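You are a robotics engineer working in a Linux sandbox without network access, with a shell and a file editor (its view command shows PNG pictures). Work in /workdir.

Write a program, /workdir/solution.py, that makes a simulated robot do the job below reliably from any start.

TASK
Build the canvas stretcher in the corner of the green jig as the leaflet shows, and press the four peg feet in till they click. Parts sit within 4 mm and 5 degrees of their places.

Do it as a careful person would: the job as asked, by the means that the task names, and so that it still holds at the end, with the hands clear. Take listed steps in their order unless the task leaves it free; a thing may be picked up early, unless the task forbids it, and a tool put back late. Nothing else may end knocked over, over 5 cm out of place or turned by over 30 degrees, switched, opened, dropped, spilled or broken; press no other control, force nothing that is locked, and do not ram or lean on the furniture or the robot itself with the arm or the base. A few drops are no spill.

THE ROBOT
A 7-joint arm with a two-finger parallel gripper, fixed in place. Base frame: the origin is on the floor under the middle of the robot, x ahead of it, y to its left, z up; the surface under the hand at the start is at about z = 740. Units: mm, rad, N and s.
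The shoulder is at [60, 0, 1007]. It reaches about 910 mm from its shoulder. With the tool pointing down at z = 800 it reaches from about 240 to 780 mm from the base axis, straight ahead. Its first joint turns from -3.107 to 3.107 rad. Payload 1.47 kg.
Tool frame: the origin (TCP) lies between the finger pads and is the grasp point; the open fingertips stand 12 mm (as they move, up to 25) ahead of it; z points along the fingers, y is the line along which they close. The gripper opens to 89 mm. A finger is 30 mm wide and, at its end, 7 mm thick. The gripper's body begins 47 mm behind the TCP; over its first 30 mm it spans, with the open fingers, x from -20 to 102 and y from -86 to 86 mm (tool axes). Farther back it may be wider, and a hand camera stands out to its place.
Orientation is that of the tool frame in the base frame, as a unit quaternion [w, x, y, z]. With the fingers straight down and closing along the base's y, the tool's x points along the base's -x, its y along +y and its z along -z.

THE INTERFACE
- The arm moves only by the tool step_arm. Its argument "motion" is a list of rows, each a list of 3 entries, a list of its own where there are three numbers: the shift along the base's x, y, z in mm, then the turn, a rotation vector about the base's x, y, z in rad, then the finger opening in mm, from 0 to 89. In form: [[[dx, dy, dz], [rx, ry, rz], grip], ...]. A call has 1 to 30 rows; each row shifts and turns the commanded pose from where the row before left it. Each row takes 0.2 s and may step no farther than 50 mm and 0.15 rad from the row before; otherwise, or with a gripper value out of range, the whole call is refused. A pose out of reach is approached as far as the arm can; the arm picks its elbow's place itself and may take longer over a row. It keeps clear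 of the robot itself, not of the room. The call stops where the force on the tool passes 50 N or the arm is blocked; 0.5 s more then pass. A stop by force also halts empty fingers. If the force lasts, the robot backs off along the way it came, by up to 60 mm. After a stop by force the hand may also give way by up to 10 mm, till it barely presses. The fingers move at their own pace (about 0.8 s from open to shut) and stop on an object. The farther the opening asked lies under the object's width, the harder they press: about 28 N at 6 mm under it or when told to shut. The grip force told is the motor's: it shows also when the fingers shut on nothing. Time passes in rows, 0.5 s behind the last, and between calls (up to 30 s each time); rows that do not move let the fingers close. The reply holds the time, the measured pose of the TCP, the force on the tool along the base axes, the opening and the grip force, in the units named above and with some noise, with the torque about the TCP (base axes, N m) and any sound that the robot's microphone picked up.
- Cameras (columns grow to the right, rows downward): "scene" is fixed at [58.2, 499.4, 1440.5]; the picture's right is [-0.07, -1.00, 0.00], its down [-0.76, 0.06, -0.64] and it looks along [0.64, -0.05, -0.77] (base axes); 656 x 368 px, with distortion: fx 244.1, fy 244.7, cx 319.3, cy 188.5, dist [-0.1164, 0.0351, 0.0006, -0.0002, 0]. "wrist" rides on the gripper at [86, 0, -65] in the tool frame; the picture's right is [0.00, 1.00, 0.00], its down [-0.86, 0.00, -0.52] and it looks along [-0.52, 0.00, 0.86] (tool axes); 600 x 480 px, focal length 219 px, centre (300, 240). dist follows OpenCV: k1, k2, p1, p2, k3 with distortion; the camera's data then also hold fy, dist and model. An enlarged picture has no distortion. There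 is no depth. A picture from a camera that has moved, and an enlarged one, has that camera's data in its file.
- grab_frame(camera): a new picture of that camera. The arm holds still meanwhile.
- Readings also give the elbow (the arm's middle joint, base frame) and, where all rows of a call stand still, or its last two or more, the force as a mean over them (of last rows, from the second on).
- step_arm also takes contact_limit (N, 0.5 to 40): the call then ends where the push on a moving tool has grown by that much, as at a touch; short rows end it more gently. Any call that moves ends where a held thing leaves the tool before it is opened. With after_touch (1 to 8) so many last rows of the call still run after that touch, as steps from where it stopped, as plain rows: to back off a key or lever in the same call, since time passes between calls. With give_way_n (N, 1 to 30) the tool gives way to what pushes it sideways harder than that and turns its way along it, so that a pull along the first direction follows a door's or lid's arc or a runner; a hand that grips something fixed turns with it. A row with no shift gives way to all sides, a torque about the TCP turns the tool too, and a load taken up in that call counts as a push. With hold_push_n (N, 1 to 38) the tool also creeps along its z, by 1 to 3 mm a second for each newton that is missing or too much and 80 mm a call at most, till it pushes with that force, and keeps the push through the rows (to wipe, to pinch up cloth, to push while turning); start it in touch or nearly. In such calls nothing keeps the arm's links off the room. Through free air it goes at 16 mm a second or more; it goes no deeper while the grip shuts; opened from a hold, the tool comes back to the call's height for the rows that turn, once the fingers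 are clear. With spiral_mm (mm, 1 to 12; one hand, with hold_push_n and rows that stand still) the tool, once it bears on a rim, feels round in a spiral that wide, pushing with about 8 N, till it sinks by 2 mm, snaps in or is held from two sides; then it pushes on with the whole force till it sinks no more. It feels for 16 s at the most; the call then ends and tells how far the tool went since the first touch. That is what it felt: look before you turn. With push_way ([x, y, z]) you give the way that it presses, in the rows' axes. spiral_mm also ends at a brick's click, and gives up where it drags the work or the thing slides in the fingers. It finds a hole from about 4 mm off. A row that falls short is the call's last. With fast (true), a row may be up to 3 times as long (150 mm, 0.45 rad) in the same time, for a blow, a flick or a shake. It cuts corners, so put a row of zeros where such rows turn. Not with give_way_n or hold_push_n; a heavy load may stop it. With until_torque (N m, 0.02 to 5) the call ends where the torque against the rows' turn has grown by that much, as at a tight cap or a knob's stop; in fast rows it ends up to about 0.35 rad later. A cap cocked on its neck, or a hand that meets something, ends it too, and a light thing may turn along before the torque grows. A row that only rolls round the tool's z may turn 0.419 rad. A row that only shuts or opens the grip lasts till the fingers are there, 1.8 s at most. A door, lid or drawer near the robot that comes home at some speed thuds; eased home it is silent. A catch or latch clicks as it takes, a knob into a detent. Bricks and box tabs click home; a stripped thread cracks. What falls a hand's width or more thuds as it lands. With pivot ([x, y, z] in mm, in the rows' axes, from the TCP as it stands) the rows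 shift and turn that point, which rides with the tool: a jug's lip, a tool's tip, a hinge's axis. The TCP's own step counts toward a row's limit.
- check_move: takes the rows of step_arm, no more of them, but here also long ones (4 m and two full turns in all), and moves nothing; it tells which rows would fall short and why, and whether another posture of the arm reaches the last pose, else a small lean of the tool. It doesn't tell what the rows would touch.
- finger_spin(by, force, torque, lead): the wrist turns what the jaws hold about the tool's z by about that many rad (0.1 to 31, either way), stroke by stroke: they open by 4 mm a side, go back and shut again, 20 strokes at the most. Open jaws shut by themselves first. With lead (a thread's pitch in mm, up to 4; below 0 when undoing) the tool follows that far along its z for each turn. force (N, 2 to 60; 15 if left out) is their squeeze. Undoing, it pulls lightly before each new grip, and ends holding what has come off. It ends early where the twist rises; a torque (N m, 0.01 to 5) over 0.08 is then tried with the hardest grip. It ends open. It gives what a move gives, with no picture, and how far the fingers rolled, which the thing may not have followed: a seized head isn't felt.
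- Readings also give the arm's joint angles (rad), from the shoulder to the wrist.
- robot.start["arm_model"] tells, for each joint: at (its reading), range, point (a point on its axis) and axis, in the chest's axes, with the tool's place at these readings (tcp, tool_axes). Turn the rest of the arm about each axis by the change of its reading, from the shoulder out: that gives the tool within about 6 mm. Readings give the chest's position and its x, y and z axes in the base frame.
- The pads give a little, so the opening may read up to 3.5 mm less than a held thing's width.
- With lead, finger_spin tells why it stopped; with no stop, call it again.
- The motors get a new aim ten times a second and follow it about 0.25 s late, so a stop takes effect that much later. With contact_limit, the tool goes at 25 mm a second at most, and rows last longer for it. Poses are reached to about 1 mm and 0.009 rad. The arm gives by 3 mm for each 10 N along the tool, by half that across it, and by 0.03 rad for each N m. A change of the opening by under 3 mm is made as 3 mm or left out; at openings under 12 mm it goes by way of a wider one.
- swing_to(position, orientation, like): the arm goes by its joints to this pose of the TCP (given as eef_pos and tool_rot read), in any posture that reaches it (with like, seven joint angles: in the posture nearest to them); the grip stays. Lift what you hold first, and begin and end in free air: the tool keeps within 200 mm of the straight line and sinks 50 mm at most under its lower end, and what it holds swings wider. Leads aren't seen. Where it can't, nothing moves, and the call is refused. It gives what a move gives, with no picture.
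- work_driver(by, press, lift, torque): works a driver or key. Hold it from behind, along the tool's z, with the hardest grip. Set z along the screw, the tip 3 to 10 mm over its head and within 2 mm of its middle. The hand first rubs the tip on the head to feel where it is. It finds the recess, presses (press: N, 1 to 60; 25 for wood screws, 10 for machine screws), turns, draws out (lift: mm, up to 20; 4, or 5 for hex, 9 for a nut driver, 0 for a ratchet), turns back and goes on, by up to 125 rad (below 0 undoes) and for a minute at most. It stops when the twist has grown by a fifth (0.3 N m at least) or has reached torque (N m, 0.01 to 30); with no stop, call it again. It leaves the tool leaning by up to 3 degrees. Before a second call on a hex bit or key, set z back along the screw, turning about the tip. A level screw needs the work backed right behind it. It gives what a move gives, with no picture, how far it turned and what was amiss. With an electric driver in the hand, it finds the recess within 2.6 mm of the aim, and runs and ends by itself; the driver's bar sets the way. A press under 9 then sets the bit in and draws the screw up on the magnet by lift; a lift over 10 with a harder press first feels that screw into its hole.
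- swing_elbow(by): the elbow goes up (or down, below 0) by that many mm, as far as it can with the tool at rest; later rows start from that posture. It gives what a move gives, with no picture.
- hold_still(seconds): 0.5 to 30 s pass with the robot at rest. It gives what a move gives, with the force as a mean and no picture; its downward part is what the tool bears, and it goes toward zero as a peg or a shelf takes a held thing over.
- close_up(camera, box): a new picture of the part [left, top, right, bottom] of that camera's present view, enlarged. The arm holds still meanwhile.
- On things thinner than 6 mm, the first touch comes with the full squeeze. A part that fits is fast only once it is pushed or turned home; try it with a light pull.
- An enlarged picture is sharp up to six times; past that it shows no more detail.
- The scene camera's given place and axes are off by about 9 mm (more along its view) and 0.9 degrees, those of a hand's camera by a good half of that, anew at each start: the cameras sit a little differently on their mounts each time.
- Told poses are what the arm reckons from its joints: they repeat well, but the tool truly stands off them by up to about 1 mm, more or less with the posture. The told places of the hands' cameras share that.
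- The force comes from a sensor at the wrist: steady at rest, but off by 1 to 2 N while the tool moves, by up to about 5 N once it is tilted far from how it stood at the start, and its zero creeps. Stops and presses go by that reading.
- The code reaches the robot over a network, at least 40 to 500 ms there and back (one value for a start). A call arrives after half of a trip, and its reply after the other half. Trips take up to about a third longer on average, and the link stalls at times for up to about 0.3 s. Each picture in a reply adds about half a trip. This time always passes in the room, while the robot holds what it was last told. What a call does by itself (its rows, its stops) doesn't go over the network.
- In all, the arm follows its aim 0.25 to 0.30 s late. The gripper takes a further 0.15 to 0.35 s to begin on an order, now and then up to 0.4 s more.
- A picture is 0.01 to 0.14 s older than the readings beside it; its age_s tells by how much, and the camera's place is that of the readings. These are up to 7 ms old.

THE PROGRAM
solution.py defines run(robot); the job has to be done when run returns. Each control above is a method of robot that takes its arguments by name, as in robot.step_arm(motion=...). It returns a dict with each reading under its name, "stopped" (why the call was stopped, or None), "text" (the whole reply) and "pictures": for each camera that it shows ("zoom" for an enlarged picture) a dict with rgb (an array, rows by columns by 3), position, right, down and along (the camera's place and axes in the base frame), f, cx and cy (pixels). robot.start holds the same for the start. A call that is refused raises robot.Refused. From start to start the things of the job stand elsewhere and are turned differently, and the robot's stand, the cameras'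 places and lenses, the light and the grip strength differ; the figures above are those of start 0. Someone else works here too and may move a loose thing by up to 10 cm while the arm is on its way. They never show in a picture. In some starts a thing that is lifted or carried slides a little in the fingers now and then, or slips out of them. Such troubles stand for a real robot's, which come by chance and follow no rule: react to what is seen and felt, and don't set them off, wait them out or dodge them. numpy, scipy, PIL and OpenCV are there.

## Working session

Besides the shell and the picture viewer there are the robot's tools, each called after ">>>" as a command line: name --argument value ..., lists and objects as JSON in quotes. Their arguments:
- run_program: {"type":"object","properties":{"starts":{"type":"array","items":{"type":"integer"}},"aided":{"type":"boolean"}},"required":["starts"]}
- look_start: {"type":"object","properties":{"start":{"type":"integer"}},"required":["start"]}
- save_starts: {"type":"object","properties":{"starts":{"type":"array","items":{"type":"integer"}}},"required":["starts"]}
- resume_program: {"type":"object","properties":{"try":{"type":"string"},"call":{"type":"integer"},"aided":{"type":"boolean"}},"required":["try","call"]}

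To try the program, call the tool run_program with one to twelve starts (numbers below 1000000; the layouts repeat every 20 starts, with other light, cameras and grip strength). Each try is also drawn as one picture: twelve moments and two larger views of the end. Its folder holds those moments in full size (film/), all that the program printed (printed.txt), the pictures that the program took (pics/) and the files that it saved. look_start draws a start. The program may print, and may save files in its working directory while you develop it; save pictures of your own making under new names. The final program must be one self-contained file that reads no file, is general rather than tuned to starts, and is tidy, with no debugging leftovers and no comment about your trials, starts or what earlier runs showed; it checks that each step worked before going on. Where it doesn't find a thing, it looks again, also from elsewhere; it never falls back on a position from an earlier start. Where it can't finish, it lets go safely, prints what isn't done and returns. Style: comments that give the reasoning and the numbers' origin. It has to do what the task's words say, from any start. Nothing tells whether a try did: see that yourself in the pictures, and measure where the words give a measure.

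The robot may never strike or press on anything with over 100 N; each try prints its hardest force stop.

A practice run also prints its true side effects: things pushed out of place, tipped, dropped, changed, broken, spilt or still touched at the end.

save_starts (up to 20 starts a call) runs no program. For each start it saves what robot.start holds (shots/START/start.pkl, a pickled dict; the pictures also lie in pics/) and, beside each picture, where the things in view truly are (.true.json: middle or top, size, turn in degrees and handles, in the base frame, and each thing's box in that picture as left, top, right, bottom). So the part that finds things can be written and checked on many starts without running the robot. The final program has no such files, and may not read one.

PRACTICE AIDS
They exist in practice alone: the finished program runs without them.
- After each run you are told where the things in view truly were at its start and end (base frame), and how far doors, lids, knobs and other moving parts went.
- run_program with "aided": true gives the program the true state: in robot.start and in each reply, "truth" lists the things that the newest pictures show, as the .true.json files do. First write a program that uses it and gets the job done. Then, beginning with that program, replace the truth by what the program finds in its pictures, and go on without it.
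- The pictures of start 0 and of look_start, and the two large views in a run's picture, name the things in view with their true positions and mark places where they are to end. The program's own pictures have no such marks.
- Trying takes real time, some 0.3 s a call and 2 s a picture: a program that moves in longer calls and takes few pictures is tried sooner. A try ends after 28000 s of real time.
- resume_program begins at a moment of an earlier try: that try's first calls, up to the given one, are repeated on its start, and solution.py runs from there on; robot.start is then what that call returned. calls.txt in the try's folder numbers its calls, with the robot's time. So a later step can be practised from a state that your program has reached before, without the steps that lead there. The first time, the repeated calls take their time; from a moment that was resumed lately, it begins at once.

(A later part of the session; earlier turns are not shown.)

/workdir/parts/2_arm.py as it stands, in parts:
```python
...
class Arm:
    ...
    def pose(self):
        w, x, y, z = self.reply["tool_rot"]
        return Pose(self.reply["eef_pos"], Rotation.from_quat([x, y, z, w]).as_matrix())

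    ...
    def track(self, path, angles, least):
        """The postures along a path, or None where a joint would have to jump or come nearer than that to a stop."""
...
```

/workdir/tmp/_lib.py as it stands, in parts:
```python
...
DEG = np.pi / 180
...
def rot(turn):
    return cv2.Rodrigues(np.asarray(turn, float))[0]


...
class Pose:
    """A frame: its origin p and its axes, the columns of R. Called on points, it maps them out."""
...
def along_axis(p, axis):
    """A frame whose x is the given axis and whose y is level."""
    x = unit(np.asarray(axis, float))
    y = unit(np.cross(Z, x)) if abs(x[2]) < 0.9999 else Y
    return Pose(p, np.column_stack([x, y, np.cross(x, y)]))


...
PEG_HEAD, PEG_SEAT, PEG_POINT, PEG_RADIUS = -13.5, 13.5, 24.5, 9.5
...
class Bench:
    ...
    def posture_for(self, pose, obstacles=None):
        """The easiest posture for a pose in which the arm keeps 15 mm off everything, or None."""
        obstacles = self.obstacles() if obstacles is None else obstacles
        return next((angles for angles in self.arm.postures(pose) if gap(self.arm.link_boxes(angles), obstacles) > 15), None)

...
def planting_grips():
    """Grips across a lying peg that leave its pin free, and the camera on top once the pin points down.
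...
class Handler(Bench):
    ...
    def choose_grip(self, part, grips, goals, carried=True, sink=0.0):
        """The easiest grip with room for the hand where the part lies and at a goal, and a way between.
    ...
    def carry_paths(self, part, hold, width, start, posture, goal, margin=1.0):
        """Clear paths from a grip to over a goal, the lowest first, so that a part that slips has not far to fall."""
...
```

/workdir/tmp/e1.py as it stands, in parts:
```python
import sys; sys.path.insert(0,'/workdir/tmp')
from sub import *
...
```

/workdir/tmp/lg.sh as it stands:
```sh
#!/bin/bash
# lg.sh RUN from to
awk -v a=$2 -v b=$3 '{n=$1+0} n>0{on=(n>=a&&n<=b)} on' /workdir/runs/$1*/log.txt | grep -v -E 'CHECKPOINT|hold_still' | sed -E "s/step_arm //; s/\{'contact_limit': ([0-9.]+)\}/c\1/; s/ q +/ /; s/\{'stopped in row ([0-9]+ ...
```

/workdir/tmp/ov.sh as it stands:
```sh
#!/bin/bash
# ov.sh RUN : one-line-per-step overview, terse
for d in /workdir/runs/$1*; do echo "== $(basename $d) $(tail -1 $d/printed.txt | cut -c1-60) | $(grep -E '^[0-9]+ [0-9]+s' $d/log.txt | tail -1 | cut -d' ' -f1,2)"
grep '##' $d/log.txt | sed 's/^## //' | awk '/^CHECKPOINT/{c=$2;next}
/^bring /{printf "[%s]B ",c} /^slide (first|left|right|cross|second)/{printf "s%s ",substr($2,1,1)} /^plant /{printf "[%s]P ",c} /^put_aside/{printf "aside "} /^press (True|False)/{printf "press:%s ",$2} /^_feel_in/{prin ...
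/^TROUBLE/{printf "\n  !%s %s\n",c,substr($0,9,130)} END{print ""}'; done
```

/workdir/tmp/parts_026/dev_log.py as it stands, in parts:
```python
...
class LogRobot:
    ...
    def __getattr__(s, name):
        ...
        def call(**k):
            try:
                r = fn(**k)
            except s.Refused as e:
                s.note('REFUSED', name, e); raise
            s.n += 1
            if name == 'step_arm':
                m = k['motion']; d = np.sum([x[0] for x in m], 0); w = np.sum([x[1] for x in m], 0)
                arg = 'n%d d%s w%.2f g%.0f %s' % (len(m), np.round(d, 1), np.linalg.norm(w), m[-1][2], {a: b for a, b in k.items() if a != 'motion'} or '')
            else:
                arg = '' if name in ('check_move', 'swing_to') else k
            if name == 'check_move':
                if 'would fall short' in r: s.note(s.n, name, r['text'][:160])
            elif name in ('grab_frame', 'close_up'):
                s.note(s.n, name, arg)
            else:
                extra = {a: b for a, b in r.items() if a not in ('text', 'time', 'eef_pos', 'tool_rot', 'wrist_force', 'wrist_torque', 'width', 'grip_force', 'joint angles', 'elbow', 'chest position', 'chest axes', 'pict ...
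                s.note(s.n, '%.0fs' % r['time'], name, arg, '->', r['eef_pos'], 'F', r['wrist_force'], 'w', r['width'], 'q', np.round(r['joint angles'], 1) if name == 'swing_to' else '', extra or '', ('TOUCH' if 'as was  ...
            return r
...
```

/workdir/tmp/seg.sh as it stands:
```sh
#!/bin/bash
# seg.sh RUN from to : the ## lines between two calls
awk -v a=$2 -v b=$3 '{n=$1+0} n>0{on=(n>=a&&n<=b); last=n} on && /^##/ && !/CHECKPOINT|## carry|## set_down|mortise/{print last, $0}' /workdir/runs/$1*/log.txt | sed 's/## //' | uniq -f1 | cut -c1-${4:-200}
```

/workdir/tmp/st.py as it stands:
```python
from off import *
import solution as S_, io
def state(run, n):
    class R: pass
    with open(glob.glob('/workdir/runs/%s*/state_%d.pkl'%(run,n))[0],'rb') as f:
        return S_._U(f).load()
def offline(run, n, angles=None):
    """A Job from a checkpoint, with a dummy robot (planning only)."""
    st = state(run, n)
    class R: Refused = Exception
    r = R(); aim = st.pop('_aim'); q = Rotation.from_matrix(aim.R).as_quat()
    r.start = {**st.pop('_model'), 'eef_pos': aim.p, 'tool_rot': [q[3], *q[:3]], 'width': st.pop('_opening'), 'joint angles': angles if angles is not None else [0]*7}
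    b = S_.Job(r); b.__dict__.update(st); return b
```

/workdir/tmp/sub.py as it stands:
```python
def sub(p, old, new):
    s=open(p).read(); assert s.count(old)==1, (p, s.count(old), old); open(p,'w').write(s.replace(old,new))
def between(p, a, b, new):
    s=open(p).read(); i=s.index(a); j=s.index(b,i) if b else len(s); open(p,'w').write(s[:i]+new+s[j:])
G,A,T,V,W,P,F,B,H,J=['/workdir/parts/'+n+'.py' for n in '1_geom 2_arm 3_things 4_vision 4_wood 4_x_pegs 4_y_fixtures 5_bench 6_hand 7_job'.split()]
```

>>> run_program --starts '[31,32,33,34,35,36]'

```text
start 31: the program ran to its end; ended at 1082 s after 598 calls; force stops 0; side effects: none; picture: runs/027_start31/film.png
truly, at the start (base frame, mm): long bar middle [388.0, 368.0, 755.0], turned 178.0 degrees; long bar middle [411.0, 275.0, 755.0], turned -164.0 degrees; cross brace middle [349.0, 445.0, 749.0], turned -7.0 degrees; short bar middle [434.0, -216.0, 755.0], turned 172.0 degrees; short bar middle [297.0, -379.0, 754.0], turned 0.0 degrees; peg foot middle [256.0, -215.0, 749.0], turned -152.0 degrees; peg foot middle [239.0, -311.0, 749.0], turned 38.0 degrees; peg foot middle [430.0, -314.0, 755.0], turned 95.0 degrees; peg foot middle [537.0, -366.0, 751.0], turned -77.0 degrees; corner jig middle [405.0, 10.0, 754.0], turned -90.0 degrees; stretcher leaflet middle [697.0, 57.0, 873.0], turned -99.0 degrees; short bar board middle [405.0, -280.0, 749.0], turned -90.0 degrees
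truly, at the end (base frame, mm): long bar middle [340.0, 14.0, 769.0], turned 90.0 degrees; long bar middle [510.0, 15.0, 769.0], turned -90.0 degrees; cross brace middle [425.0, 14.0, 769.0], turned -180.0 degrees; short bar middle [425.0, 124.0, 769.0], turned -180.0 degrees; short bar middle [425.0, -97.0, 769.0], turned -180.0 degrees; peg foot middle [510.0, 125.0, 785.0], turned 118.0 degrees; peg foot middle [340.0, 124.0, 785.0], turned -31.0 degrees; peg foot middle [510.0, -95.0, 785.0], turned -99.0 degrees; peg foot middle [340.0, -96.0, 785.0], turned -29.0 degrees; corner jig middle [405.0, 10.0, 754.0], turned -90.0 degrees; stretcher leaflet middle [697.0, 57.0, 873.0], turned -99.0 degrees; long bar board middle [386.0, 304.0, 743.0], turned -92.0 degrees; short bar board middle [408.0, -282.0, 749.0], turned -91.0 degrees
Looking again: stopped in row 6: the held thing left the tool; the commanded pose is now the measured one.
The stretcher is built and its four pegs have clicked in.
calls 595

start 32: the program ran to its end; ended at 1057 s after 589 calls; force stops 0; side effects: none; picture: runs/027_start32/film.png
truly, at the start (base frame, mm): long bar middle [49.0, 576.0, 754.0], turned 88.0 degrees; long bar middle [225.0, 501.0, 755.0], turned -129.0 degrees; cross brace middle [160.0, 522.0, 755.0], turned -129.0 degrees; short bar middle [482.0, 141.0, 755.0], turned 48.0 degrees; short bar middle [588.0, 122.0, 755.0], turned -135.0 degrees; peg foot middle [677.0, 18.0, 749.0], turned 160.0 degrees; peg foot middle [498.0, 14.0, 749.0], turned -25.0 degrees; peg foot middle [767.0, 185.0, 749.0], turned 179.0 degrees; peg foot middle [706.0, 103.0, 754.0], turned -76.0 degrees; corner jig middle [385.0, 329.0, 754.0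], turned -45.0 degrees; long bar board middle [172.0, 538.0, 743.0], turned -39.0 degrees
truly, at the end (base frame, mm): long bar middle [337.0, 286.0, 769.0], turned 135.0 degrees; long bar middle [456.0, 406.0, 769.0], turned -45.0 degrees; cross brace middle [396.0, 346.0, 769.0], turned -135.0 degrees; short bar middle [319.0, 424.0, 769.0], turned 45.0 degrees; short bar middle [474.0, 269.0, 769.0], turned -135.0 degrees; peg foot middle [414.0, 209.0, 785.0], turned -51.0 degrees; peg foot middle [378.0, 484.0, 785.0], turned 143.0 degrees; peg foot middle [259.0, 364.0, 785.0], turned -93.0 degrees; peg foot middle [534.0, 328.0, 785.0], turned 6.0 degrees; corner jig middle [385.0, 329.0, 754.0], turned -45.0 degrees; short bar board middle [593.0, 127.0, 749.0], turned -45.0 degrees; stretcher leaflet middle [596.0, 555.0, 873.0], turned -50.0 degrees; long bar board middle [172.0, 538.0, 743.0], turned -39.0 degrees
Looking again: stopped in row 9: the held thing left the tool; the commanded pose is now the measured one.
The stretcher is built and its four pegs have clicked in.
calls 586

start 33: the program ran to its end; ended at 885 s after 606 calls; force stops 0; side effects: none; picture: runs/027_start33/film.png
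truly, at the start (base frame, mm): long bar middle [39.0, 679.0, 753.0], turned -56.0 degrees; long bar middle [231.0, 555.0, 755.0], turned 45.0 degrees; cross brace middle [122.0, 526.0, 755.0], turned 48.0 degrees; short bar middle [547.0, 244.0, 755.0], turned -135.0 degrees; short bar middle [588.0, 192.0, 755.0], turned -135.0 degrees; peg foot middle [669.0, 80.0, 749.0], turned 62.0 degrees; peg foot middle [513.0, 69.0, 749.0], turned -48.0 degrees; peg foot middle [744.0, 274.0, 749.0], turned 110.0 degrees; peg foot middle [785.0, 204.0, 749.0], turned 169.0 degrees; short bar board middle [590.0, 194.0, 749.0], turned -45.0 degrees
truly, at the end (base frame, mm): long bar middle [337.0, 356.0, 769.0], turned 135.0 degrees; long bar middle [457.0, 476.0, 769.0], turned -45.0 degrees; cross brace middle [396.0, 416.0, 769.0], turned -135.0 degrees; short bar middle [319.0, 494.0, 769.0], turned -135.0 degrees; short bar middle [475.0, 338.0, 769.0], turned -135.0 degrees; peg foot middle [259.0, 433.0, 785.0], turned 132.0 degrees; peg foot middle [379.0, 554.0, 785.0], turned 143.0 degrees; peg foot middle [535.0, 398.0, 785.0], turned -85.0 degrees; peg foot middle [415.0, 278.0, 785.0], turned 16.0 degrees; corner jig middle [385.0, 400.0, 754.0], turned -45.0 degrees; long bar board middle [167.0, 596.0, 743.0], turned -44.0 degrees; stretcher leaflet middle [561.0, 654.0, 873.0], turned -31.0 degrees; short bar board middle [591.0, 195.0, 749.0], turned -45.0 degrees
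The stretcher is built and its four pegs have clicked in.
calls 606

start 34: the program ran to its end; ended at 934 s after 613 calls; force stops 0; side effects: none; picture: runs/027_start34/film.png
truly, at the start (base frame, mm): long bar middle [455.0, 314.0, 755.0], turned -180.0 degrees; long bar middle [459.0, 186.0, 755.0], turned -180.0 degrees; cross brace middle [435.0, 250.0, 755.0], turned -180.0 degrees; short bar middle [390.0, -238.0, 755.0], turned -170.0 degrees; short bar middle [452.0, -330.0, 755.0], turned -180.0 degrees; peg foot middle [309.0, -420.0, 749.0], turned -139.0 degrees; peg foot middle [295.0, -356.0, 749.0], turned -51.0 degrees; peg foot middle [626.0, -337.0, 749.0], turned 154.0 degrees; peg foot middle [602.0, -453.0, 749.0], turned 134.0 degrees; corner jig middle [455.0, -40.0, 754.0], turned -90.0 degrees; short bar board middle [455.0, -330.0, 749.0], turned -90.0 degrees
truly, at the end (base frame, mm): long bar middle [390.0, -36.0, 769.0], turned 90.0 degrees; long bar middle [560.0, -36.0, 769.0], turned -90.0 degrees; cross brace middle [475.0, -36.0, 769.0], turned 0.0 degrees; short bar middle [475.0, 74.0, 769.0], turned 0.0 degrees; short bar middle [475.0, -146.0, 769.0], turned 0.0 degrees; peg foot middle [391.0, 74.0, 785.0], turned 81.0 degrees; peg foot middle [560.0, -146.0, 785.0], turned -88.0 degrees; peg foot middle [559.0, 74.0, 785.0], turned 90.0 degrees; peg foot middle [390.0, -146.0, 785.0], turned -2.0 degrees; corner jig middle [455.0, -40.0, 754.0], turned -90.0 degrees; stretcher leaflet middle [731.0, -39.0, 873.0], turned -84.0 degrees; long bar board middle [455.0, 250.0, 743.0], turned -90.0 degrees; short bar board middle [455.0, -329.0, 749.0], turned -90.0 degrees
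Looking again: stopped in row 1: the held thing left the tool; the commanded pose is now the measured one.
The stretcher is built and its four pegs have clicked in.
calls 613

start 35: the program ran to its end; ended at 923 s after 622 calls; force stops 0; side effects: none; picture: runs/027_start35/film.png
truly, at the start (base frame, mm): long bar middle [170.0, 685.0, 755.0], turned -135.0 degrees; long bar middle [270.0, 583.0, 755.0], turned 48.0 degrees; cross brace middle [202.0, 626.0, 755.0], turned -135.0 degrees; short bar middle [535.0, 280.0, 754.0], turned 48.0 degrees; short bar middle [600.0, 244.0, 755.0], turned 36.0 degrees; peg foot middle [595.0, 49.0, 749.0], turned -68.0 degrees; peg foot middle [517.0, 103.0, 749.0], turned -108.0 degrees; peg foot middle [733.0, 187.0, 751.0], turned -75.0 degrees; peg foot middle [758.0, 336.0, 749.0], turned -64.0 degrees; corner jig middle [421.0, 435.0, 754.0], turned -45.0 degrees; short bar board middle [626.0, 230.0, 749.0], turned -45.0 degrees
truly, at the end (base frame, mm): long bar middle [372.0, 391.0, 769.0], turned 135.0 degrees; long bar middle [493.0, 510.0, 769.0], turned -45.0 degrees; cross brace middle [432.0, 451.0, 769.0], turned 45.0 degrees; short bar middle [355.0, 529.0, 769.0], turned 45.0 degrees; short bar middle [510.0, 373.0, 769.0], turned 45.0 degrees; peg foot middle [449.0, 313.0, 785.0], turned 170.0 degrees; peg foot middle [415.0, 588.0, 785.0], turned 166.0 degrees; peg foot middle [295.0, 469.0, 785.0], turned 127.0 degrees; peg foot middle [570.0, 432.0, 785.0], turned -71.0 degrees; corner jig middle [421.0, 435.0, 754.0], turned -45.0 degrees; stretcher leaflet middle [597.0, 665.0, 873.0], turned -54.0 degrees; long bar board middle [216.0, 640.0, 743.0],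 turned -45.0 degrees; short bar board middle [628.0, 230.0, 749.0], turned -44.0 degrees
truly, parts that move: brown carton back bottom flap turns from 90 (shut) to 0 (open) degrees: 0 at the start, 0 to 0 on the way, 0 at the end; brown carton right bottom flap turns from 90 (shut) to 0 (open) degrees: -0 at the start, -0 to -0 on the way, -0 at the end; brown carton front bottom flap turns from 90 (shut) to 0 (open) degrees: 0 at the start, 0 to 0 on the way, 0 at the end; brown carton left bottom flap turns from 90 (shut) to 0 (open) degrees: 0 at the start, 0 to 0 on the way, 0 at the end
The stretcher is built and its four pegs have clicked in.
calls 622

start 36: the program ran to its end; ended at 1326 s after 769 calls; force stops 0; side effects: none; picture: runs/027_start36/film.png
truly, at the start (base frame, mm): long bar middle [40.0, 668.0, 755.0], turned -134.0 degrees; long bar middle [135.0, 581.0, 755.0], turned -134.0 degrees; cross brace middle [72.0, 609.0, 755.0], turned -134.0 degrees; short bar middle [385.0, 181.0, 755.0], turned 49.0 degrees; short bar middle [465.0, 153.0, 755.0], turned -126.0 degrees; peg foot middle [564.0, 51.0, 749.0], turned -94.0 degrees; peg foot middle [476.0, 41.0, 749.0], turned 91.0 degrees; peg foot middle [639.0, 287.0, 749.0], turned -158.0 degrees; peg foot middle [662.0, 202.0, 754.0], turned -96.0 degrees; short bar board middle [520.0, 194.0, 749.0], turned -45.0 degrees
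truly, at the end (base frame, mm): long bar middle [266.0, 358.0, 769.0], turned 135.0 degrees; long bar middle [385.0, 477.0, 769.0], turned -45.0 degrees; cross brace middle [326.0, 417.0, 769.0], turned 45.0 degrees; short bar middle [248.0, 495.0, 769.0], turned 45.0 degrees; short bar middle [403.0, 340.0, 769.0], turned 45.0 degrees; peg foot middle [188.0, 435.0, 785.0], turned -175.0 degrees; peg foot middle [463.0, 399.0, 785.0], turned 175.0 degrees; peg foot middle [307.0, 555.0, 785.0], turned -174.0 degrees; peg foot middle [343.0, 280.0, 787.0], turned 57.0 degrees; corner jig middle [315.0, 400.0, 754.0], turned -45.0 degrees; short bar board middle [527.0, 197.0, 749.0], turned -47.0 degrees; stretcher leaflet middle [544.0, 563.0, 873.0], turned -46.0 degrees
Looking again: no way to carry the peg foot.
Looking again: no way to carry the peg foot.
Looking again: stopped in row 17: the held thing left the tool; the commanded pose is now the measured one.
Looking again: the peg foot is not where it was.
Looking again: stopped in row 25: the held thing left the tool; the commanded pose is now the measured one.
Looking again: no clear way for the arm.
Looking again: no place to look from.
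Looking again: no place to look from.
Looking again: no place to look from.
Looking again: no place to look from.
Looking again: no place to look from.
Looking again: no place to look from.
Looking again: no place to look from.
Looking again: no place to look from.
Looking again: no place to look from.
Looking again: no place to look from.
Looking again: no place to look from.
Looking again: no place to look from.
Looking again: no place to look from.
Looking again: no place to look from.
Giving up: no place to look from.
Not done: near right peg.
calls 769
```

```bash
cd /workdir; tmp/ov.sh 027 | cut -c1-220 | head -60; tmp/seg.sh 027_start36 330 999 200 | grep -v "no place to look" | uniq | head -120
```

```text
== 027_start31 calls 595 | 595 1081s
[53]B sf sf [112]B sl sl sl [185]B sr sr [242]B sc sc [301]B ss [344]P in:True press:True [389]P aside [415]P in:True press:True [458]P in:True press:True [507]P 
  !507 in carry stopped in row 6: the held thing left the tool; the commanded pose is now the measured one
[545]P in:True press:True 
== 027_start32 calls 586 | 586 1057s
[53]B sf [97]B sl sl [154]B sr sr [210]B 
  !210 in carry stopped in row 9: the held thing left the tool; the commanded pose is now the measured one
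[247]B sc sc [306]B ss [358]P aside [383]P in:True press:True [430]P aside [454]P in:True press:True [502]P in:True press:True [544]P in:True press:True 
== 027_start33 calls 606 | 606 885s
[55]B sf [99]B sl sl [155]B sr sr sr [226]B sc sc [285]B ss [330]P aside [355]P in:True press:True [400]P aside [424]P in:True press:True [467]P in:True press:True [512]P in:True press:True sr sl sl 
== 027_start34 calls 613 | 613 934s
[56]B sf sf [116]B sl sl [173]B sr sr [230]B sc sc sc sr sr sc [351]B ss [395]P in:True press:True [437]P in:True press:True [482]P in:True press:True [528]P 
  !528 in carry stopped in row 1: the held thing left the tool; the commanded pose is now the measured one
[570]P in:True press:True 
== 027_start35 calls 622 | 622 923s
[55]B sf [100]B sl sl [158]B sr sr sr sr [247]B sc sc sc [321]B ss [365]P in:True press:True ss [431]P aside [455]P in:True press:True sl [523]P in:True press:True [571]P in:True press:True 
== 027_start36 calls 769 | 769 1326s
[55]B sf [100]B sl sl sl sl [188]B sr sr [245]B sc sc [304]B ss [358]P 
  !358 in carry no way to carry the peg foot

  !358 in carry no way to carry the peg foot

  !358 in carry no way to carry the peg foot

  !358 in carry no way to carry the peg foot

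  !358 in carry no way to carry the peg foot

  !358 in carry no way to carry the peg foot

  !358 in carry no way to carry the peg foot

  !358 in carry no way to carry the peg foot

  !358 in carry no way to carry the peg foot

  !358 in carry no way to carry the peg foot

  !358 in carry no way to carry the peg foot

  !358 in carry no way to carry the peg foot

  !358 in carry no way to carry the peg foot

  !358 in carry no way to carry the peg foot

  !358 in carry no way to carry the peg foot

  !358 in carry no way to carry the peg foot

  !358 in carry no way to carry the peg foot

  !358 in carry no way to carry the peg foot

  !358 in carry no way to carry the peg foot

  !358 in carry no way to carry the peg foot

  !358 in carry no way to carry the peg foot

332 check_frame *-0.8,-0.8,-0.2,-0.2 | *-0.0,0.9,-0.9,-0.9 | *-0.2,0.6,-0.7,-0.7 | *-0.2,-0.3,-0.2,-0.2 | -3.2,-3.2,-43.8,-44.5  jig [314.7 400.9] -44.92 
333 slide second long bar
357 check_frame *-0.8,-0.8,-0.2,-0.3 | *0.3,-0.2,-0.8,-0.8 | *0.1,0.1,-0.7,-0.7 | *-0.1,-0.3,-0.2,-0.2 | *-0.3,-0.3,-0.2,0.2  jig [314.6 400.9] -44.93 
357 slide bias -0.31 0.06 
358 plant far left peg
364 inspect peg f[307.0, 144.2, -10.2]/67 
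364 pick_up peg f[307.0, 144.2, -10.2]/67 w19/41 cost 0.8 hold [-10.   0.  21.] lean 33
374 TROUBLE in carry no way to carry the peg foot
396 survey peg f[363.3, -135.6, -10.1]/-44 peg f[388.2, 101.7, -7.0]/124 peg f[425.7, -75.1, -11.7]/133 peg f[304.3, 146.8, -11.4]/65 
398 check_frame *-0.3,-0.3,-0.3,-0.2 | *-0.2,-1.0,-0.8,-0.8 | *-0.3,-0.1,-0.6,-0.6 | *-1.0,-0.2,-0.2,-0.2 | *-1.0,-1.0,-0.1,0.2  jig [314.8 401.1] -44.92 
399 plant far left peg
405 inspect peg f[304.8, 145.0, -10.8]/68 
405 pick_up peg f[304.8, 145.0, -10.8]/68 w19/41 cost 0.8 hold [-10.   0.  21.] lean 32
415 TROUBLE in carry no way to carry the peg foot
434 survey peg f[363.4, -135.5, -9.6]/-47 peg f[425.7, -75.3, -11.4]/132 peg f[387.8, 101.7, -6.5]/121 peg f[304.3, 144.9, -10.3]/70 
436 check_frame *-0.8,-0.8,-0.3,-0.3 | *0.2,-0.2,-0.8,-0.8 | *0.2,0.3,-0.6,-0.6 | *-0.2,-0.3,-0.1,-0.1 | *-0.3,-0.3,-0.0,0.3  jig [314.6 401.2] -44.94 
437 plant far left peg
443 inspect peg f[304.2, 145.0, -11.0]/69 
443 pick_up peg f[304.2, 145.0, -11.0]/69 w19/41 cost 0.0 hold [-6.  0. 21.] lean 24
458 _aim_peg in hand [ 3.7 -1.3 19.9] [-0.91 -0.    0.41] hole off [ 0.5 -0.1  0. ] 
461 _feel_in True [ 0.6 -0.5 -4.8] n461 pads 0.3 
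464 press far left peg
483 check_frame *0.1,0.1,-0.3,-0.7 | *-0.6,-1.3,-0.3,-0.3 | *-0.8,-1.2,-0.6,-0.6 | *-1.1,-0.6,0.1,0.1 | *-1.5,-1.5,0.1,0.2  jig [314.5 401.2] -44.95 
483 press True 
484 plant far right peg
490 inspect peg f[363.9, -135.9, -10.7]/-44 
490 put_aside peg foot
490 pick_up peg f[363.9, -135.9, -10.7]/-44 w19/41 cost 1.4 hold [23.  0. 17.] lean 0
507 plant far right peg
513 inspect peg f[289.5, -56.7, -4.1]/-179 
513 pick_up peg f[289.5, -56.7, -4.1]/-179 w19/41 cost 0.0 hold [-6.  0. 21.] lean 23
524 TROUBLE in carry stopped in row 17: the held thing left the tool; the commanded pose is now the measured one
543 survey peg f[389.6, 100.7, -7.0]/125 peg f[185.5, -27.9, -6.5]/-6 peg f[425.8, -74.8, -10.4]/132 
545 check_frame *-0.1,-0.1,-0.4,-0.7 | *-0.6,-0.6,-0.4,-0.4 | *-0.4,-0.5,-0.5,-0.5 | *-0.8,-0.7,0.1,0.1 | *-1.3,-1.3,0.1,0.3  jig [314.8 401.1] -44.94 
546 plant far right peg
553 inspect peg f[185.9, -28.2, -7.1]/-7 
553 put_aside peg foot
553 pick_up peg f[185.9, -28.2, -7.1]/-7 w19/41 cost 0.5 hold [ 6.  0. 19.] lean 0
570 plant far right peg
576 inspect peg f[260.0, -28.0, -4.4]/-89 
576 pick_up peg f[260.0, -28.0, -4.4]/-89 w19/41 cost 0.0 hold [-6.  0. 21.] lean 23
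589 _aim_peg in hand [ 1.8  0.7 20.4] [-0.91  0.    0.42] hole off [-0.6 -0.3  0. ] 
592 _feel_in True [ 0.6  0.1 -7. ] n592 pads 0.2 
595 press far right peg
609 check_frame *-0.8,-0.8,-0.4,-0.6 | *0.3,-0.4,-0.5,-0.5 | *0.1,-0.1,-0.5,-0.5 | *-0.0,0.2,0.0,0.0 | *-0.5,-0.5,-0.1,-0.2  jig [314.7 400.9] -44.93 
609 press True 
610 plant near left peg
616 TROUBLE in inspect the peg foot is not where it was
635 survey peg f[434.5, 109.3, -10.0]/99 peg f[426.8, -75.7, -11.0]/132 
637 check_frame *-0.6,-0.6,-0.3,-0.5 | *0.1,-0.2,-0.5,-0.5 | *-0.2,-0.1,-0.6,-0.6 | *-0.2,-0.6,-0.1,-0.1 | *-0.3,-0.3,0.2,-0.1  jig [315.  400.9] -44.92 
638 plant near left peg
645 inspect peg f[425.8, -75.3, -11.2]/131 
645 pick_up peg f[425.8, -75.3, -11.2]/131 w19/41 cost 0.0 hold [-6.  0. 21.] lean 24
658 TROUBLE in carry stopped in row 25: the held thing left the tool; the commanded pose is now the measured one
674 survey peg f[-2.4, -45.6, 28.2]/-150 peg f[433.9, 108.8, -10.1]/99 
676 check_frame *-0.4,-0.4,-0.4,-0.5 | *-0.2,-0.6,-0.5,-0.5 | *-0.1,-0.2,-0.4,-0.4 | *-0.2,-0.9,-0.0,-0.0 | *-0.8,-0.8,0.1,0.0  jig [314.6 401.1] -44.93 
677 plant near left peg
683 inspect peg f[-2.1, -45.3, 27.3]/-151 
683 pick_up peg f[-2.1, -45.3, 27.3]/-151 w19/41 cost 0.0 hold [-6.  0. 21.] lean 24
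700 _aim_peg in hand [-0.6  0.7 24.3] [-0.87 -0.    0.5 ] hole off [ 0.6 -0.4  0. ] 
705 _feel_in True [-0.1  0.1 -6.8] n705 pads 4.7 
708 press near left peg
721 check_frame *-0.9,-0.9,-0.2,-0.3 | *0.1,-0.3,-0.7,-0.7 | *0.9,-0.3,-0.6,-0.6 | *0.4,0.6,-0.2,-0.2 | *-0.0,-0.0,0.1,-0.4  jig [314.8 400.9] -44.95 
721 press True 
722 plant near right peg
728 inspect peg f[434.3, 109.1, -9.9]/100 
728 pick_up peg f[434.3, 109.1, -9.9]/100 w19/41 cost 0.0 hold [-6.  0. 21.] lean 24
743 _aim_peg in hand [ 2.5  0.5 21. ] [-0.91  0.01  0.41] hole off [0.3 0.  0. ] 
748 _feel_in True [-0.2  0.1 -5.2] n748 pads 1.4 
751 press near right peg
752 TROUBLE in press no clear way for the arm
```

View /workdir/runs/027_start36/film.png

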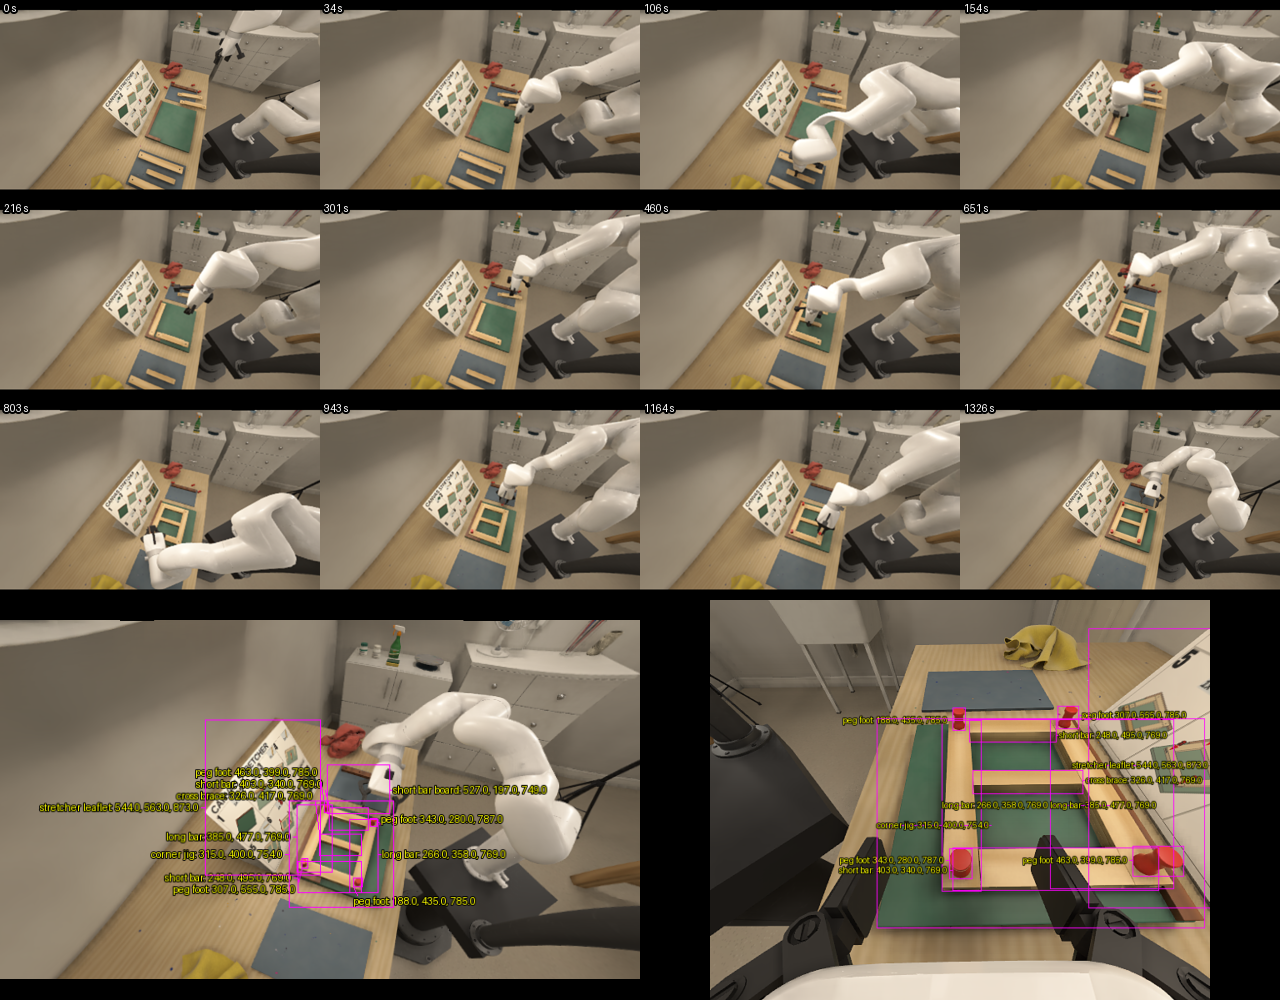

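```bash
cd /workdir && tmp/lg.sh 027_start36 364 376 240 | uniq | head -30; echo; tmp/lg.sh 027_start36 728 756 260 | uniq | head -60
```

```text
364 close_up 'box': [113, 12, 289, 152]}
## inspect peg f[307.0, 144.2, -10.2]/67 
## pick_up peg f[307.0, 144.2, -10.2]/67 w19/41 cost 0.8 hold [-10. 0. 21.] lean 33
365 n1 d[0. 0. 0.] g41 -> [613.9, 165.9, 835.1] F [0.4, 0.0, 0.7] w 41.1 
366 n1 d[ 0. 0. 14.2] g41 -> [614.0, 165.4, 849.0] F [0.4, 0.0, -0.1] w 41.1 
367 swing_to -> [623.6, 282.7, 849.6] F [0.3, -0.2, 0.3] w 41.1 [ 0.4 0.4 0. 2.1 -0.4 0.1 -2.7] 
368 n1 d[ 0.4 -0.6 -33.9] g41 -> [624.3, 282.1, 816.2] F [0.5, 0.1, 0.4] w 41.1 
369 close_up 'box': [250, 171, 350, 251]}
370 n4 d[ 0.2 -0.3 -10. ] g41 -> [624.6, 282.0, 806.2] F [0.4, -0.1, 0.5] w 41.1 
371 n4 d[-0.5 -0.1 -3. ] g41 -> [624.6, 281.5, 803.0] F [0.6, 0.1, 0.3] w 41.1 
372 n10 d[ 0. 0. -28.] g41 c4.0 -> [624.3, 281.8, 774.7] F [0.6, 0.0, 0.5] w 41.1 
373 n14 d[ 0. 0. -8.] g41 c2.5 -> [624.1, 281.3, 768.3] F [0.5, 0.1, 0.6] w 41.1 r13 TOUCH
374 n1 d[0. 0. 0.] g0 -> [624.2, 281.7, 769.5] F [0.6, -1.0, 2.7] w 17.7 
## carry 
## TROUBLE in carry no way to carry the peg foot
375 n1 d[0. 0. 0.] g0 -> [624.1, 281.7, 769.5] F [0.4, -0.8, 3.0] w 17.7 
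## carry 
## TROUBLE in carry no way to carry the peg foot
## carry 
## TROUBLE in carry no way to carry the peg foot
## carry 
## TROUBLE in carry no way to carry the peg foot
## carry 
## TROUBLE in carry no way to carry the peg foot
## carry 
## TROUBLE in carry no way to carry the peg foot
## carry 
## TROUBLE in carry no way to carry the peg foot
## carry 
## TROUBLE in carry no way to carry the peg foot

728 close_up 'box': [303, 131, 426, 229]}
## inspect peg f[434.3, 109.1, -9.9]/100 
## pick_up peg f[434.3, 109.1, -9.9]/100 w19/41 cost 0.0 hold [-6. 0. 21.] lean 24
729 n1 d[0. 0. 0.] g41 -> [739.7, 215.4, 849.6] F [0.4, -0.5, 0.3] w 41.1 
730 n2 d[-15.3 -4.8 40.1] g41 -> [724.1, 210.1, 889.7] F [0.3, -0.2, 0.7] w 41.1 
731 swing_to -> [695.1, 165.2, 890.0] F [0.0, -0.3, 0.4] w 41.1 [0.2 0.5 0. 1.7 0.5 0.7 2.1] 
732 n2 d[ -0. 0.2 -74.3] w0.01 g41 -> [695.2, 166.4, 816.3] F [0.5, -0.4, 0.9] w 41.1 
733 close_up 'box': [249, 179, 349, 259]}
734 n4 d[ -0.1 -0.3 -10. ] w0.01 g41 -> [694.7, 166.1, 805.4] F [0.3, -0.4, 0.7] w 41.1 
735 n4 d[ 0.3 -1. -3. ] w0.01 g41 -> [695.4, 164.6, 801.9] F [0.4, -0.5, 0.4] w 41.1 
736 n10 d[ 0. 0. -28.] g41 c4.0 -> [694.7, 164.8, 774.2] F [0.1, -0.4, 0.6] w 41.1 
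737 n14 d[ 0. 0. -8.] g41 c2.5 -> [695.4, 165.1, 768.1] F [0.0, -0.6, 0.8] w 41.1 r14 TOUCH
738 n1 d[0. 0. 0.] g0 -> [695.1, 165.6, 769.4] F [-0.7, 0.6, 2.5] w 18.7 
## carry 
740 n30 d[-179.2 59. 67.3] w2.32 g0 -> [515.4, 224.2, 835.7] F [0.3, -0.6, 0.2] w 18.7 
741 n25 d[-158.5 42.4 -12.5] w2.41 g0 -> [356.9, 265.8, 823.1] F [0.9, -0.9, 0.5] w 18.7 
742 n2 d[ 0. 0. 23.] g0 -> [356.5, 266.2, 846.5] F [0.3, -0.9, 0.2] w 18.7 
743 close_up 'box': [247, 253, 356, 340]}
## _aim_peg in hand [ 2.5 0.5 21. ] [-0.91 0.01 0.41] hole off [0.3 0. 0. ] 
744 n5 d[ 0.2 -0.7 -30.3] w0.03 g0 -> [357.0, 266.1, 816.0] F [0.2, -0.9, 0.4] w 18.7 
745 n4 d[ 0.5 -0.2 -3. ] g0 -> [357.9, 266.0, 812.6] F [0.4, -0.7, 0.4] w 18.7 
746 n19 d[ 0. 0. -13.] g0 c2.5 -> [357.5, 266.2, 806.4] F [0.4, -0.7, 0.4] w 18.7 r12 TOUCH
747 n1 d[ 0. 0. -1.5] g0 -> [357.3, 266.1, 805.4] F [0.1, -0.8, 0.4] w 18.7 
748 n1 d[ 0. 0. -1.5] g0 -> [357.3, 266.0, 803.4] F [0.2, -0.7, 0.4] w 18.7 
## _feel_in True [-0.2 0.1 -5.2] n748 pads 1.4 
749 n1 d[0. 0. 0.] g33 -> [357.4, 266.0, 803.4] F [0.5, -0.6, 0.4] w 32.5 
750 n3 d[ 0. 0. 45.] g33 -> [357.0, 266.3, 848.3] F [0.3, -1.0, 0.3] w 32.5 
## press near right peg
752 n1 d[0. 0. 0.] g0 -> [357.3, 266.3, 848.2] F [0.3, -0.7, 0.3] w 0.0 
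## TROUBLE in press no clear way for the arm
753 n1 d[0. 0. 0.] g0 -> [357.3, 266.3, 848.2] F [0.3, -0.7, 0.2] w 0.0 
754 n1 d[0. 0. 0.] g89 -> [357.3, 266.3, 848.2] F [0.3, -0.7, 0.3] w 88.9 
## TROUBLE in survey no place to look from
755 n1 d[0. 0. 0.] g89 -> [357.3, 266.3, 848.2] F [0.3, -0.8, 0.5] w 88.9 
## TROUBLE in survey no place to look from
756 n1 d[0. 0. 0.] g89 -> [357.3, 266.3, 848.2] F [0.2, -0.6, 0.2] w 88.9 
## TROUBLE in survey no place to look from
```

```bash
cd /workdir && cat resume.sh; ls runs/027_start36/pics | tail -3; cat runs/027_start36/pics/$(ls runs/027_start36/pics | grep json | tail -1) | head -c 900; python3 - <<'E'
import sys; sys.path.insert(0,'/workdir/tmp')
from sub import *
sub('/workdir/parts/dev_log.py', "'q', np.round(r['joint angles'], 1) if name == 'swing_to' else ''", "'q', '[%s]' % ','.join('%.3f' % v for v in r['joint angles'])")
E
cat tmp/lg.sh
```

```text
#!/bin/bash
# resume.sh RUN CALL 'python statements using b'   -> builds solution.py that restores a checkpoint
cd /workdir; d=$(ls -d runs/$1*)
{ echo "BLOB = '$(base64 -w0 $d/state_$2.pkl)'"
  echo "def run(robot):"; echo "    robot = LogRobot(robot)"; echo "    b = restore(robot, BLOB)"; echo "    try:"
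  echo "$3" | sed 's/^/        /'; echo "    finally:"; echo "        dump(robot)"; } > tmp/dev_resume.py
./build.sh parts/dev_log.py tmp/dev_resume.py
790_zoom.png
801_zoom.json
801_zoom.png
{"position": [376.5, 247.4, 951.0], "right": [0.7059, 0.7083, -0.0], "down": [0.5671, -0.5651, -0.5993], "along": [-0.4245, 0.4231, -0.8005], "f": 1204.7, "cx": 291.7, "cy": -71.0, "age_s": 0.031}#!/bin/bash
# lg.sh RUN from to
awk -v a=$2 -v b=$3 '{n=$1+0} n>0{on=(n>=a&&n<=b)} on' /workdir/runs/$1*/log.txt | grep -v -E 'CHECKPOINT|hold_still' | sed -E "s/step_arm //; s/\{'contact_limit': ([0-9.]+)\}/c\1/; s/ q +/ /; s/\{'stopped in row ([0-9]+)'.*\}/r\1/; s/  +/ /g; s/w0.00 //; s/ [0-9]+s / /; s/\{'camera': 'wrist', //" | cut -c1-${4:-150}
```

```bash
cd /workdir && cat > tmp/t36.py <<'E'
from st import *
S=S_
b=offline('027_start36',722)
peg=b.loose[0]; foot=b.feet[3]
peg.pose=S.along_axis(b.jig([434.3,109.1,-9.9]), b.jig.R@S.rot(100*DEG*Z)@X+[0,0,-0.03])
pin_down = [b.jig.R @ rot(angle * DEG * Z) @ rot(np.pi / 2 * Y) for angle in range(0, 360, 30)]
goals = [S.Pose(foot.hole + (PEG_POINT + 1) * Z, R) for R in pin_down]
g,q,goal=b.choose_grip(peg,S.planting_grips(),goals,sink=9.)
print(q.round(2), b.posture_for(goal@g.hold).round(2))
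for path in b.carry_paths(peg,g.hold,19,peg.pose@g.hold,q,goal):
    P=b.arm.track(path,q,0.15)
    print(len(path)); print(np.array(P)[::3].round(2)); break
E
./py tmp/t36.py
```

```text
[0.21 0.73 0.   1.66 0.48 0.53 2.  ] [ 0.38  0.79  0.    1.64  0.6   1.78 -2.73]
61
[[ 0.21  0.71  0.    1.66  0.47  0.55  2.02]
 [ 0.21  0.65  0.    1.66  0.43  0.61  2.06]
 [ 0.2   0.59  0.    1.65  0.39  0.67  2.1 ]
 [ 0.2   0.58  0.    1.6   0.33  0.81  1.98]
 [ 0.23  0.59  0.    1.55  0.24  0.94  1.79]
 [ 0.27  0.58  0.    1.55  0.14  1.    1.61]
 [ 0.32  0.53  0.    1.62  0.04  0.99  1.43]
 [ 0.37  0.46  0.    1.74 -0.06  0.92  1.25]
 [ 0.42  0.37  0.    1.9  -0.16  0.8   1.08]
 [ 0.45  0.27  0.    2.08 -0.25  0.64  0.91]
 [ 0.45  0.17  0.    2.26 -0.31  0.44  0.7 ]
 [ 0.44  0.1   0.    2.43 -0.25  0.22  0.38]
 [ 0.53  0.05  0.    2.54  0.44  0.06 -0.49]
 [ 0.56  0.02  0.    2.51  1.26  0.18 -1.52]
 [ 0.46 -0.01  0.    2.52  1.38  0.42 -1.95]
 [ 0.34  0.02  0.    2.5   1.29  0.69 -2.19]
 [ 0.24  0.12  0.    2.41  1.14  0.95 -2.35]
 [ 0.21  0.25  0.    2.26  0.99  1.19 -2.48]
 [ 0.22  0.4   0.    2.08  0.85  1.41 -2.57]
 [ 0.28  0.56  0.    1.87  0.72  1.62 -2.64]
 [ 0.37  0.72  0.    1.65  0.6   1.83 -2.7 ]]
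```

```bash
cd /workdir && ./resume.sh 027_start36 722 'b.plant(b.feet[3])
print(b.arm.angles)
try:
    b.press(b.feet[3])
except Trouble as e: print(e)'; grep -n "^722 \|^721 " runs/027_start36/calls.txt; grep -c . runs/027_start36/calls.txt
```

```text
721:721 1205.3 s close_up
722:722 1206.7 s hold_still
769
```

>>> resume_program --try "027_start36" --call 722

```text
start 36: the program ran to its end; ended at 1260 s after 27 calls; force stops 0; side effects: none; picture: runs/028_start36/film.png
truly, at the start (base frame, mm): long bar middle [40.0, 668.0, 755.0], turned -134.0 degrees; long bar middle [135.0, 581.0, 755.0], turned -134.0 degrees; cross brace middle [72.0, 609.0, 755.0], turned -134.0 degrees; short bar middle [385.0, 181.0, 755.0], turned 49.0 degrees; short bar middle [465.0, 153.0, 755.0], turned -126.0 degrees; peg foot middle [564.0, 51.0, 749.0], turned -94.0 degrees; peg foot middle [476.0, 41.0, 749.0], turned 91.0 degrees; peg foot middle [639.0, 287.0, 749.0], turned -158.0 degrees; peg foot middle [662.0, 202.0, 754.0], turned -96.0 degrees; short bar board middle [520.0, 194.0, 749.0], turned -45.0 degrees
truly, at the end (base frame, mm): long bar middle [266.0, 358.0, 769.0], turned 135.0 degrees; long bar middle [385.0, 477.0, 769.0], turned -45.0 degrees; cross brace middle [326.0, 417.0, 769.0], turned 45.0 degrees; short bar middle [248.0, 495.0, 769.0], turned 45.0 degrees; short bar middle [403.0, 340.0, 769.0], turned 45.0 degrees; peg foot middle [188.0, 436.0, 785.0], turned -175.0 degrees; peg foot middle [463.0, 399.0, 785.0], turned 175.0 degrees; peg foot middle [307.0, 555.0, 785.0], turned -174.0 degrees; peg foot middle [343.0, 280.0, 787.0], turned 62.0 degrees; corner jig middle [315.0, 400.0, 754.0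], turned -45.0 degrees; short bar board middle [527.0, 197.0, 749.0], turned -47.0 degrees; stretcher leaflet middle [544.0, 563.0, 873.0], turned -46.0 degrees
[ 0.302  0.939 -0.11   1.663 -2.199 -1.524  0.424]
no clear way for the arm
```

```bash
cd /workdir && tmp/lg.sh 028_start36 736 760 260 | cut -c1-200
```

```text
736 n10 d[ 0. 0. -28.] g41 c4.0 -> [695.8, 165.8, 773.6] F [0.4, -0.5, 0.5] w 41.1 [0.155,0.716,0.065,1.705,0.546,0.469,1.932] 
737 n14 d[ 0. 0. -8.] g41 c2.5 -> [695.5, 165.5, 768.2] F [0.4, -0.3, 1.0] w 41.1 [0.154,0.726,0.068,1.703,0.550,0.461,1.927] r12 TOUCH
738 n1 d[0. 0. 0.] g0 -> [695.7, 165.8, 769.3] F [-0.6, 0.2, 3.1] w 18.7 [0.154,0.724,0.068,1.703,0.550,0.464,1.927] 
## carry 
740 n30 d[-179.6 58.8 67.7] w2.32 g0 -> [515.6, 224.2, 835.3] F [0.3, -0.9, 0.3] w 18.7 [0.384,0.176,0.072,2.361,-0.543,0.302,0.916] 
741 n25 d[-158.4 41.6 -12.7] w2.41 g0 -> [357.4, 265.9, 822.8] F [0.7, -1.0, 0.6] w 18.7 [0.283,1.028,-0.094,1.620,-2.185,-1.529,0.380] 
742 n2 d[ 0. 0. 23.] g0 -> [357.2, 265.9, 845.9] F [0.4, -0.9, 0.1] w 18.7 [0.286,0.969,-0.096,1.648,-2.189,-1.548,0.408] 
743 close_up 'box': [247, 253, 355, 339]}
## _aim_peg in hand [ 3.1 0.9 20.7] [-0.91 0.01 0.41] hole off [0.3 0.2 0. ] 
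744 n5 d[ -0.4 -0.2 -31.1] w0.04 g0 -> [357.2, 265.8, 814.3] F [0.4, -0.7, 0.4] w 18.7 [0.295,1.023,-0.106,1.625,-2.194,-1.497,0.386] 
745 n4 d[-0.1 0.2 -3. ] g0 -> [357.3, 266.7, 811.1] F [0.1, -0.7, 0.6] w 18.7 [0.297,1.033,-0.105,1.618,-2.192,-1.496,0.384] 
746 n19 d[ 0. 0. -13.] g0 c2.5 -> [357.3, 266.7, 802.1] F [0.1, -0.6, 1.1] w 18.7 [0.295,1.056,-0.105,1.606,-2.190,-1.489,0.374] r17 TOUCH
## _feel_in True [ 0.2 0.7 -6. ] n746 pads 0.0 
747 n1 d[0. 0. 0.] g33 -> [357.3, 266.7, 802.1] F [0.3, -0.5, 0.6] w 32.5 [0.295,1.056,-0.105,1.606,-2.190,-1.489,0.374] 
748 n3 d[ 0. 0. 45.] g33 -> [357.1, 266.2, 846.8] F [0.4, -0.7, 0.0] w 32.5 [0.302,0.939,-0.110,1.663,-2.199,-1.524,0.424] 
## press near right peg
749 n1 d[0. 0. 0.] g0 -> [357.0, 266.4, 846.7] F [0.3, -0.6, 0.0] w 0.0 [0.298,0.941,-0.106,1.665,-2.197,-1.522,0.414] 
## TROUBLE in press no clear way for the arm
```

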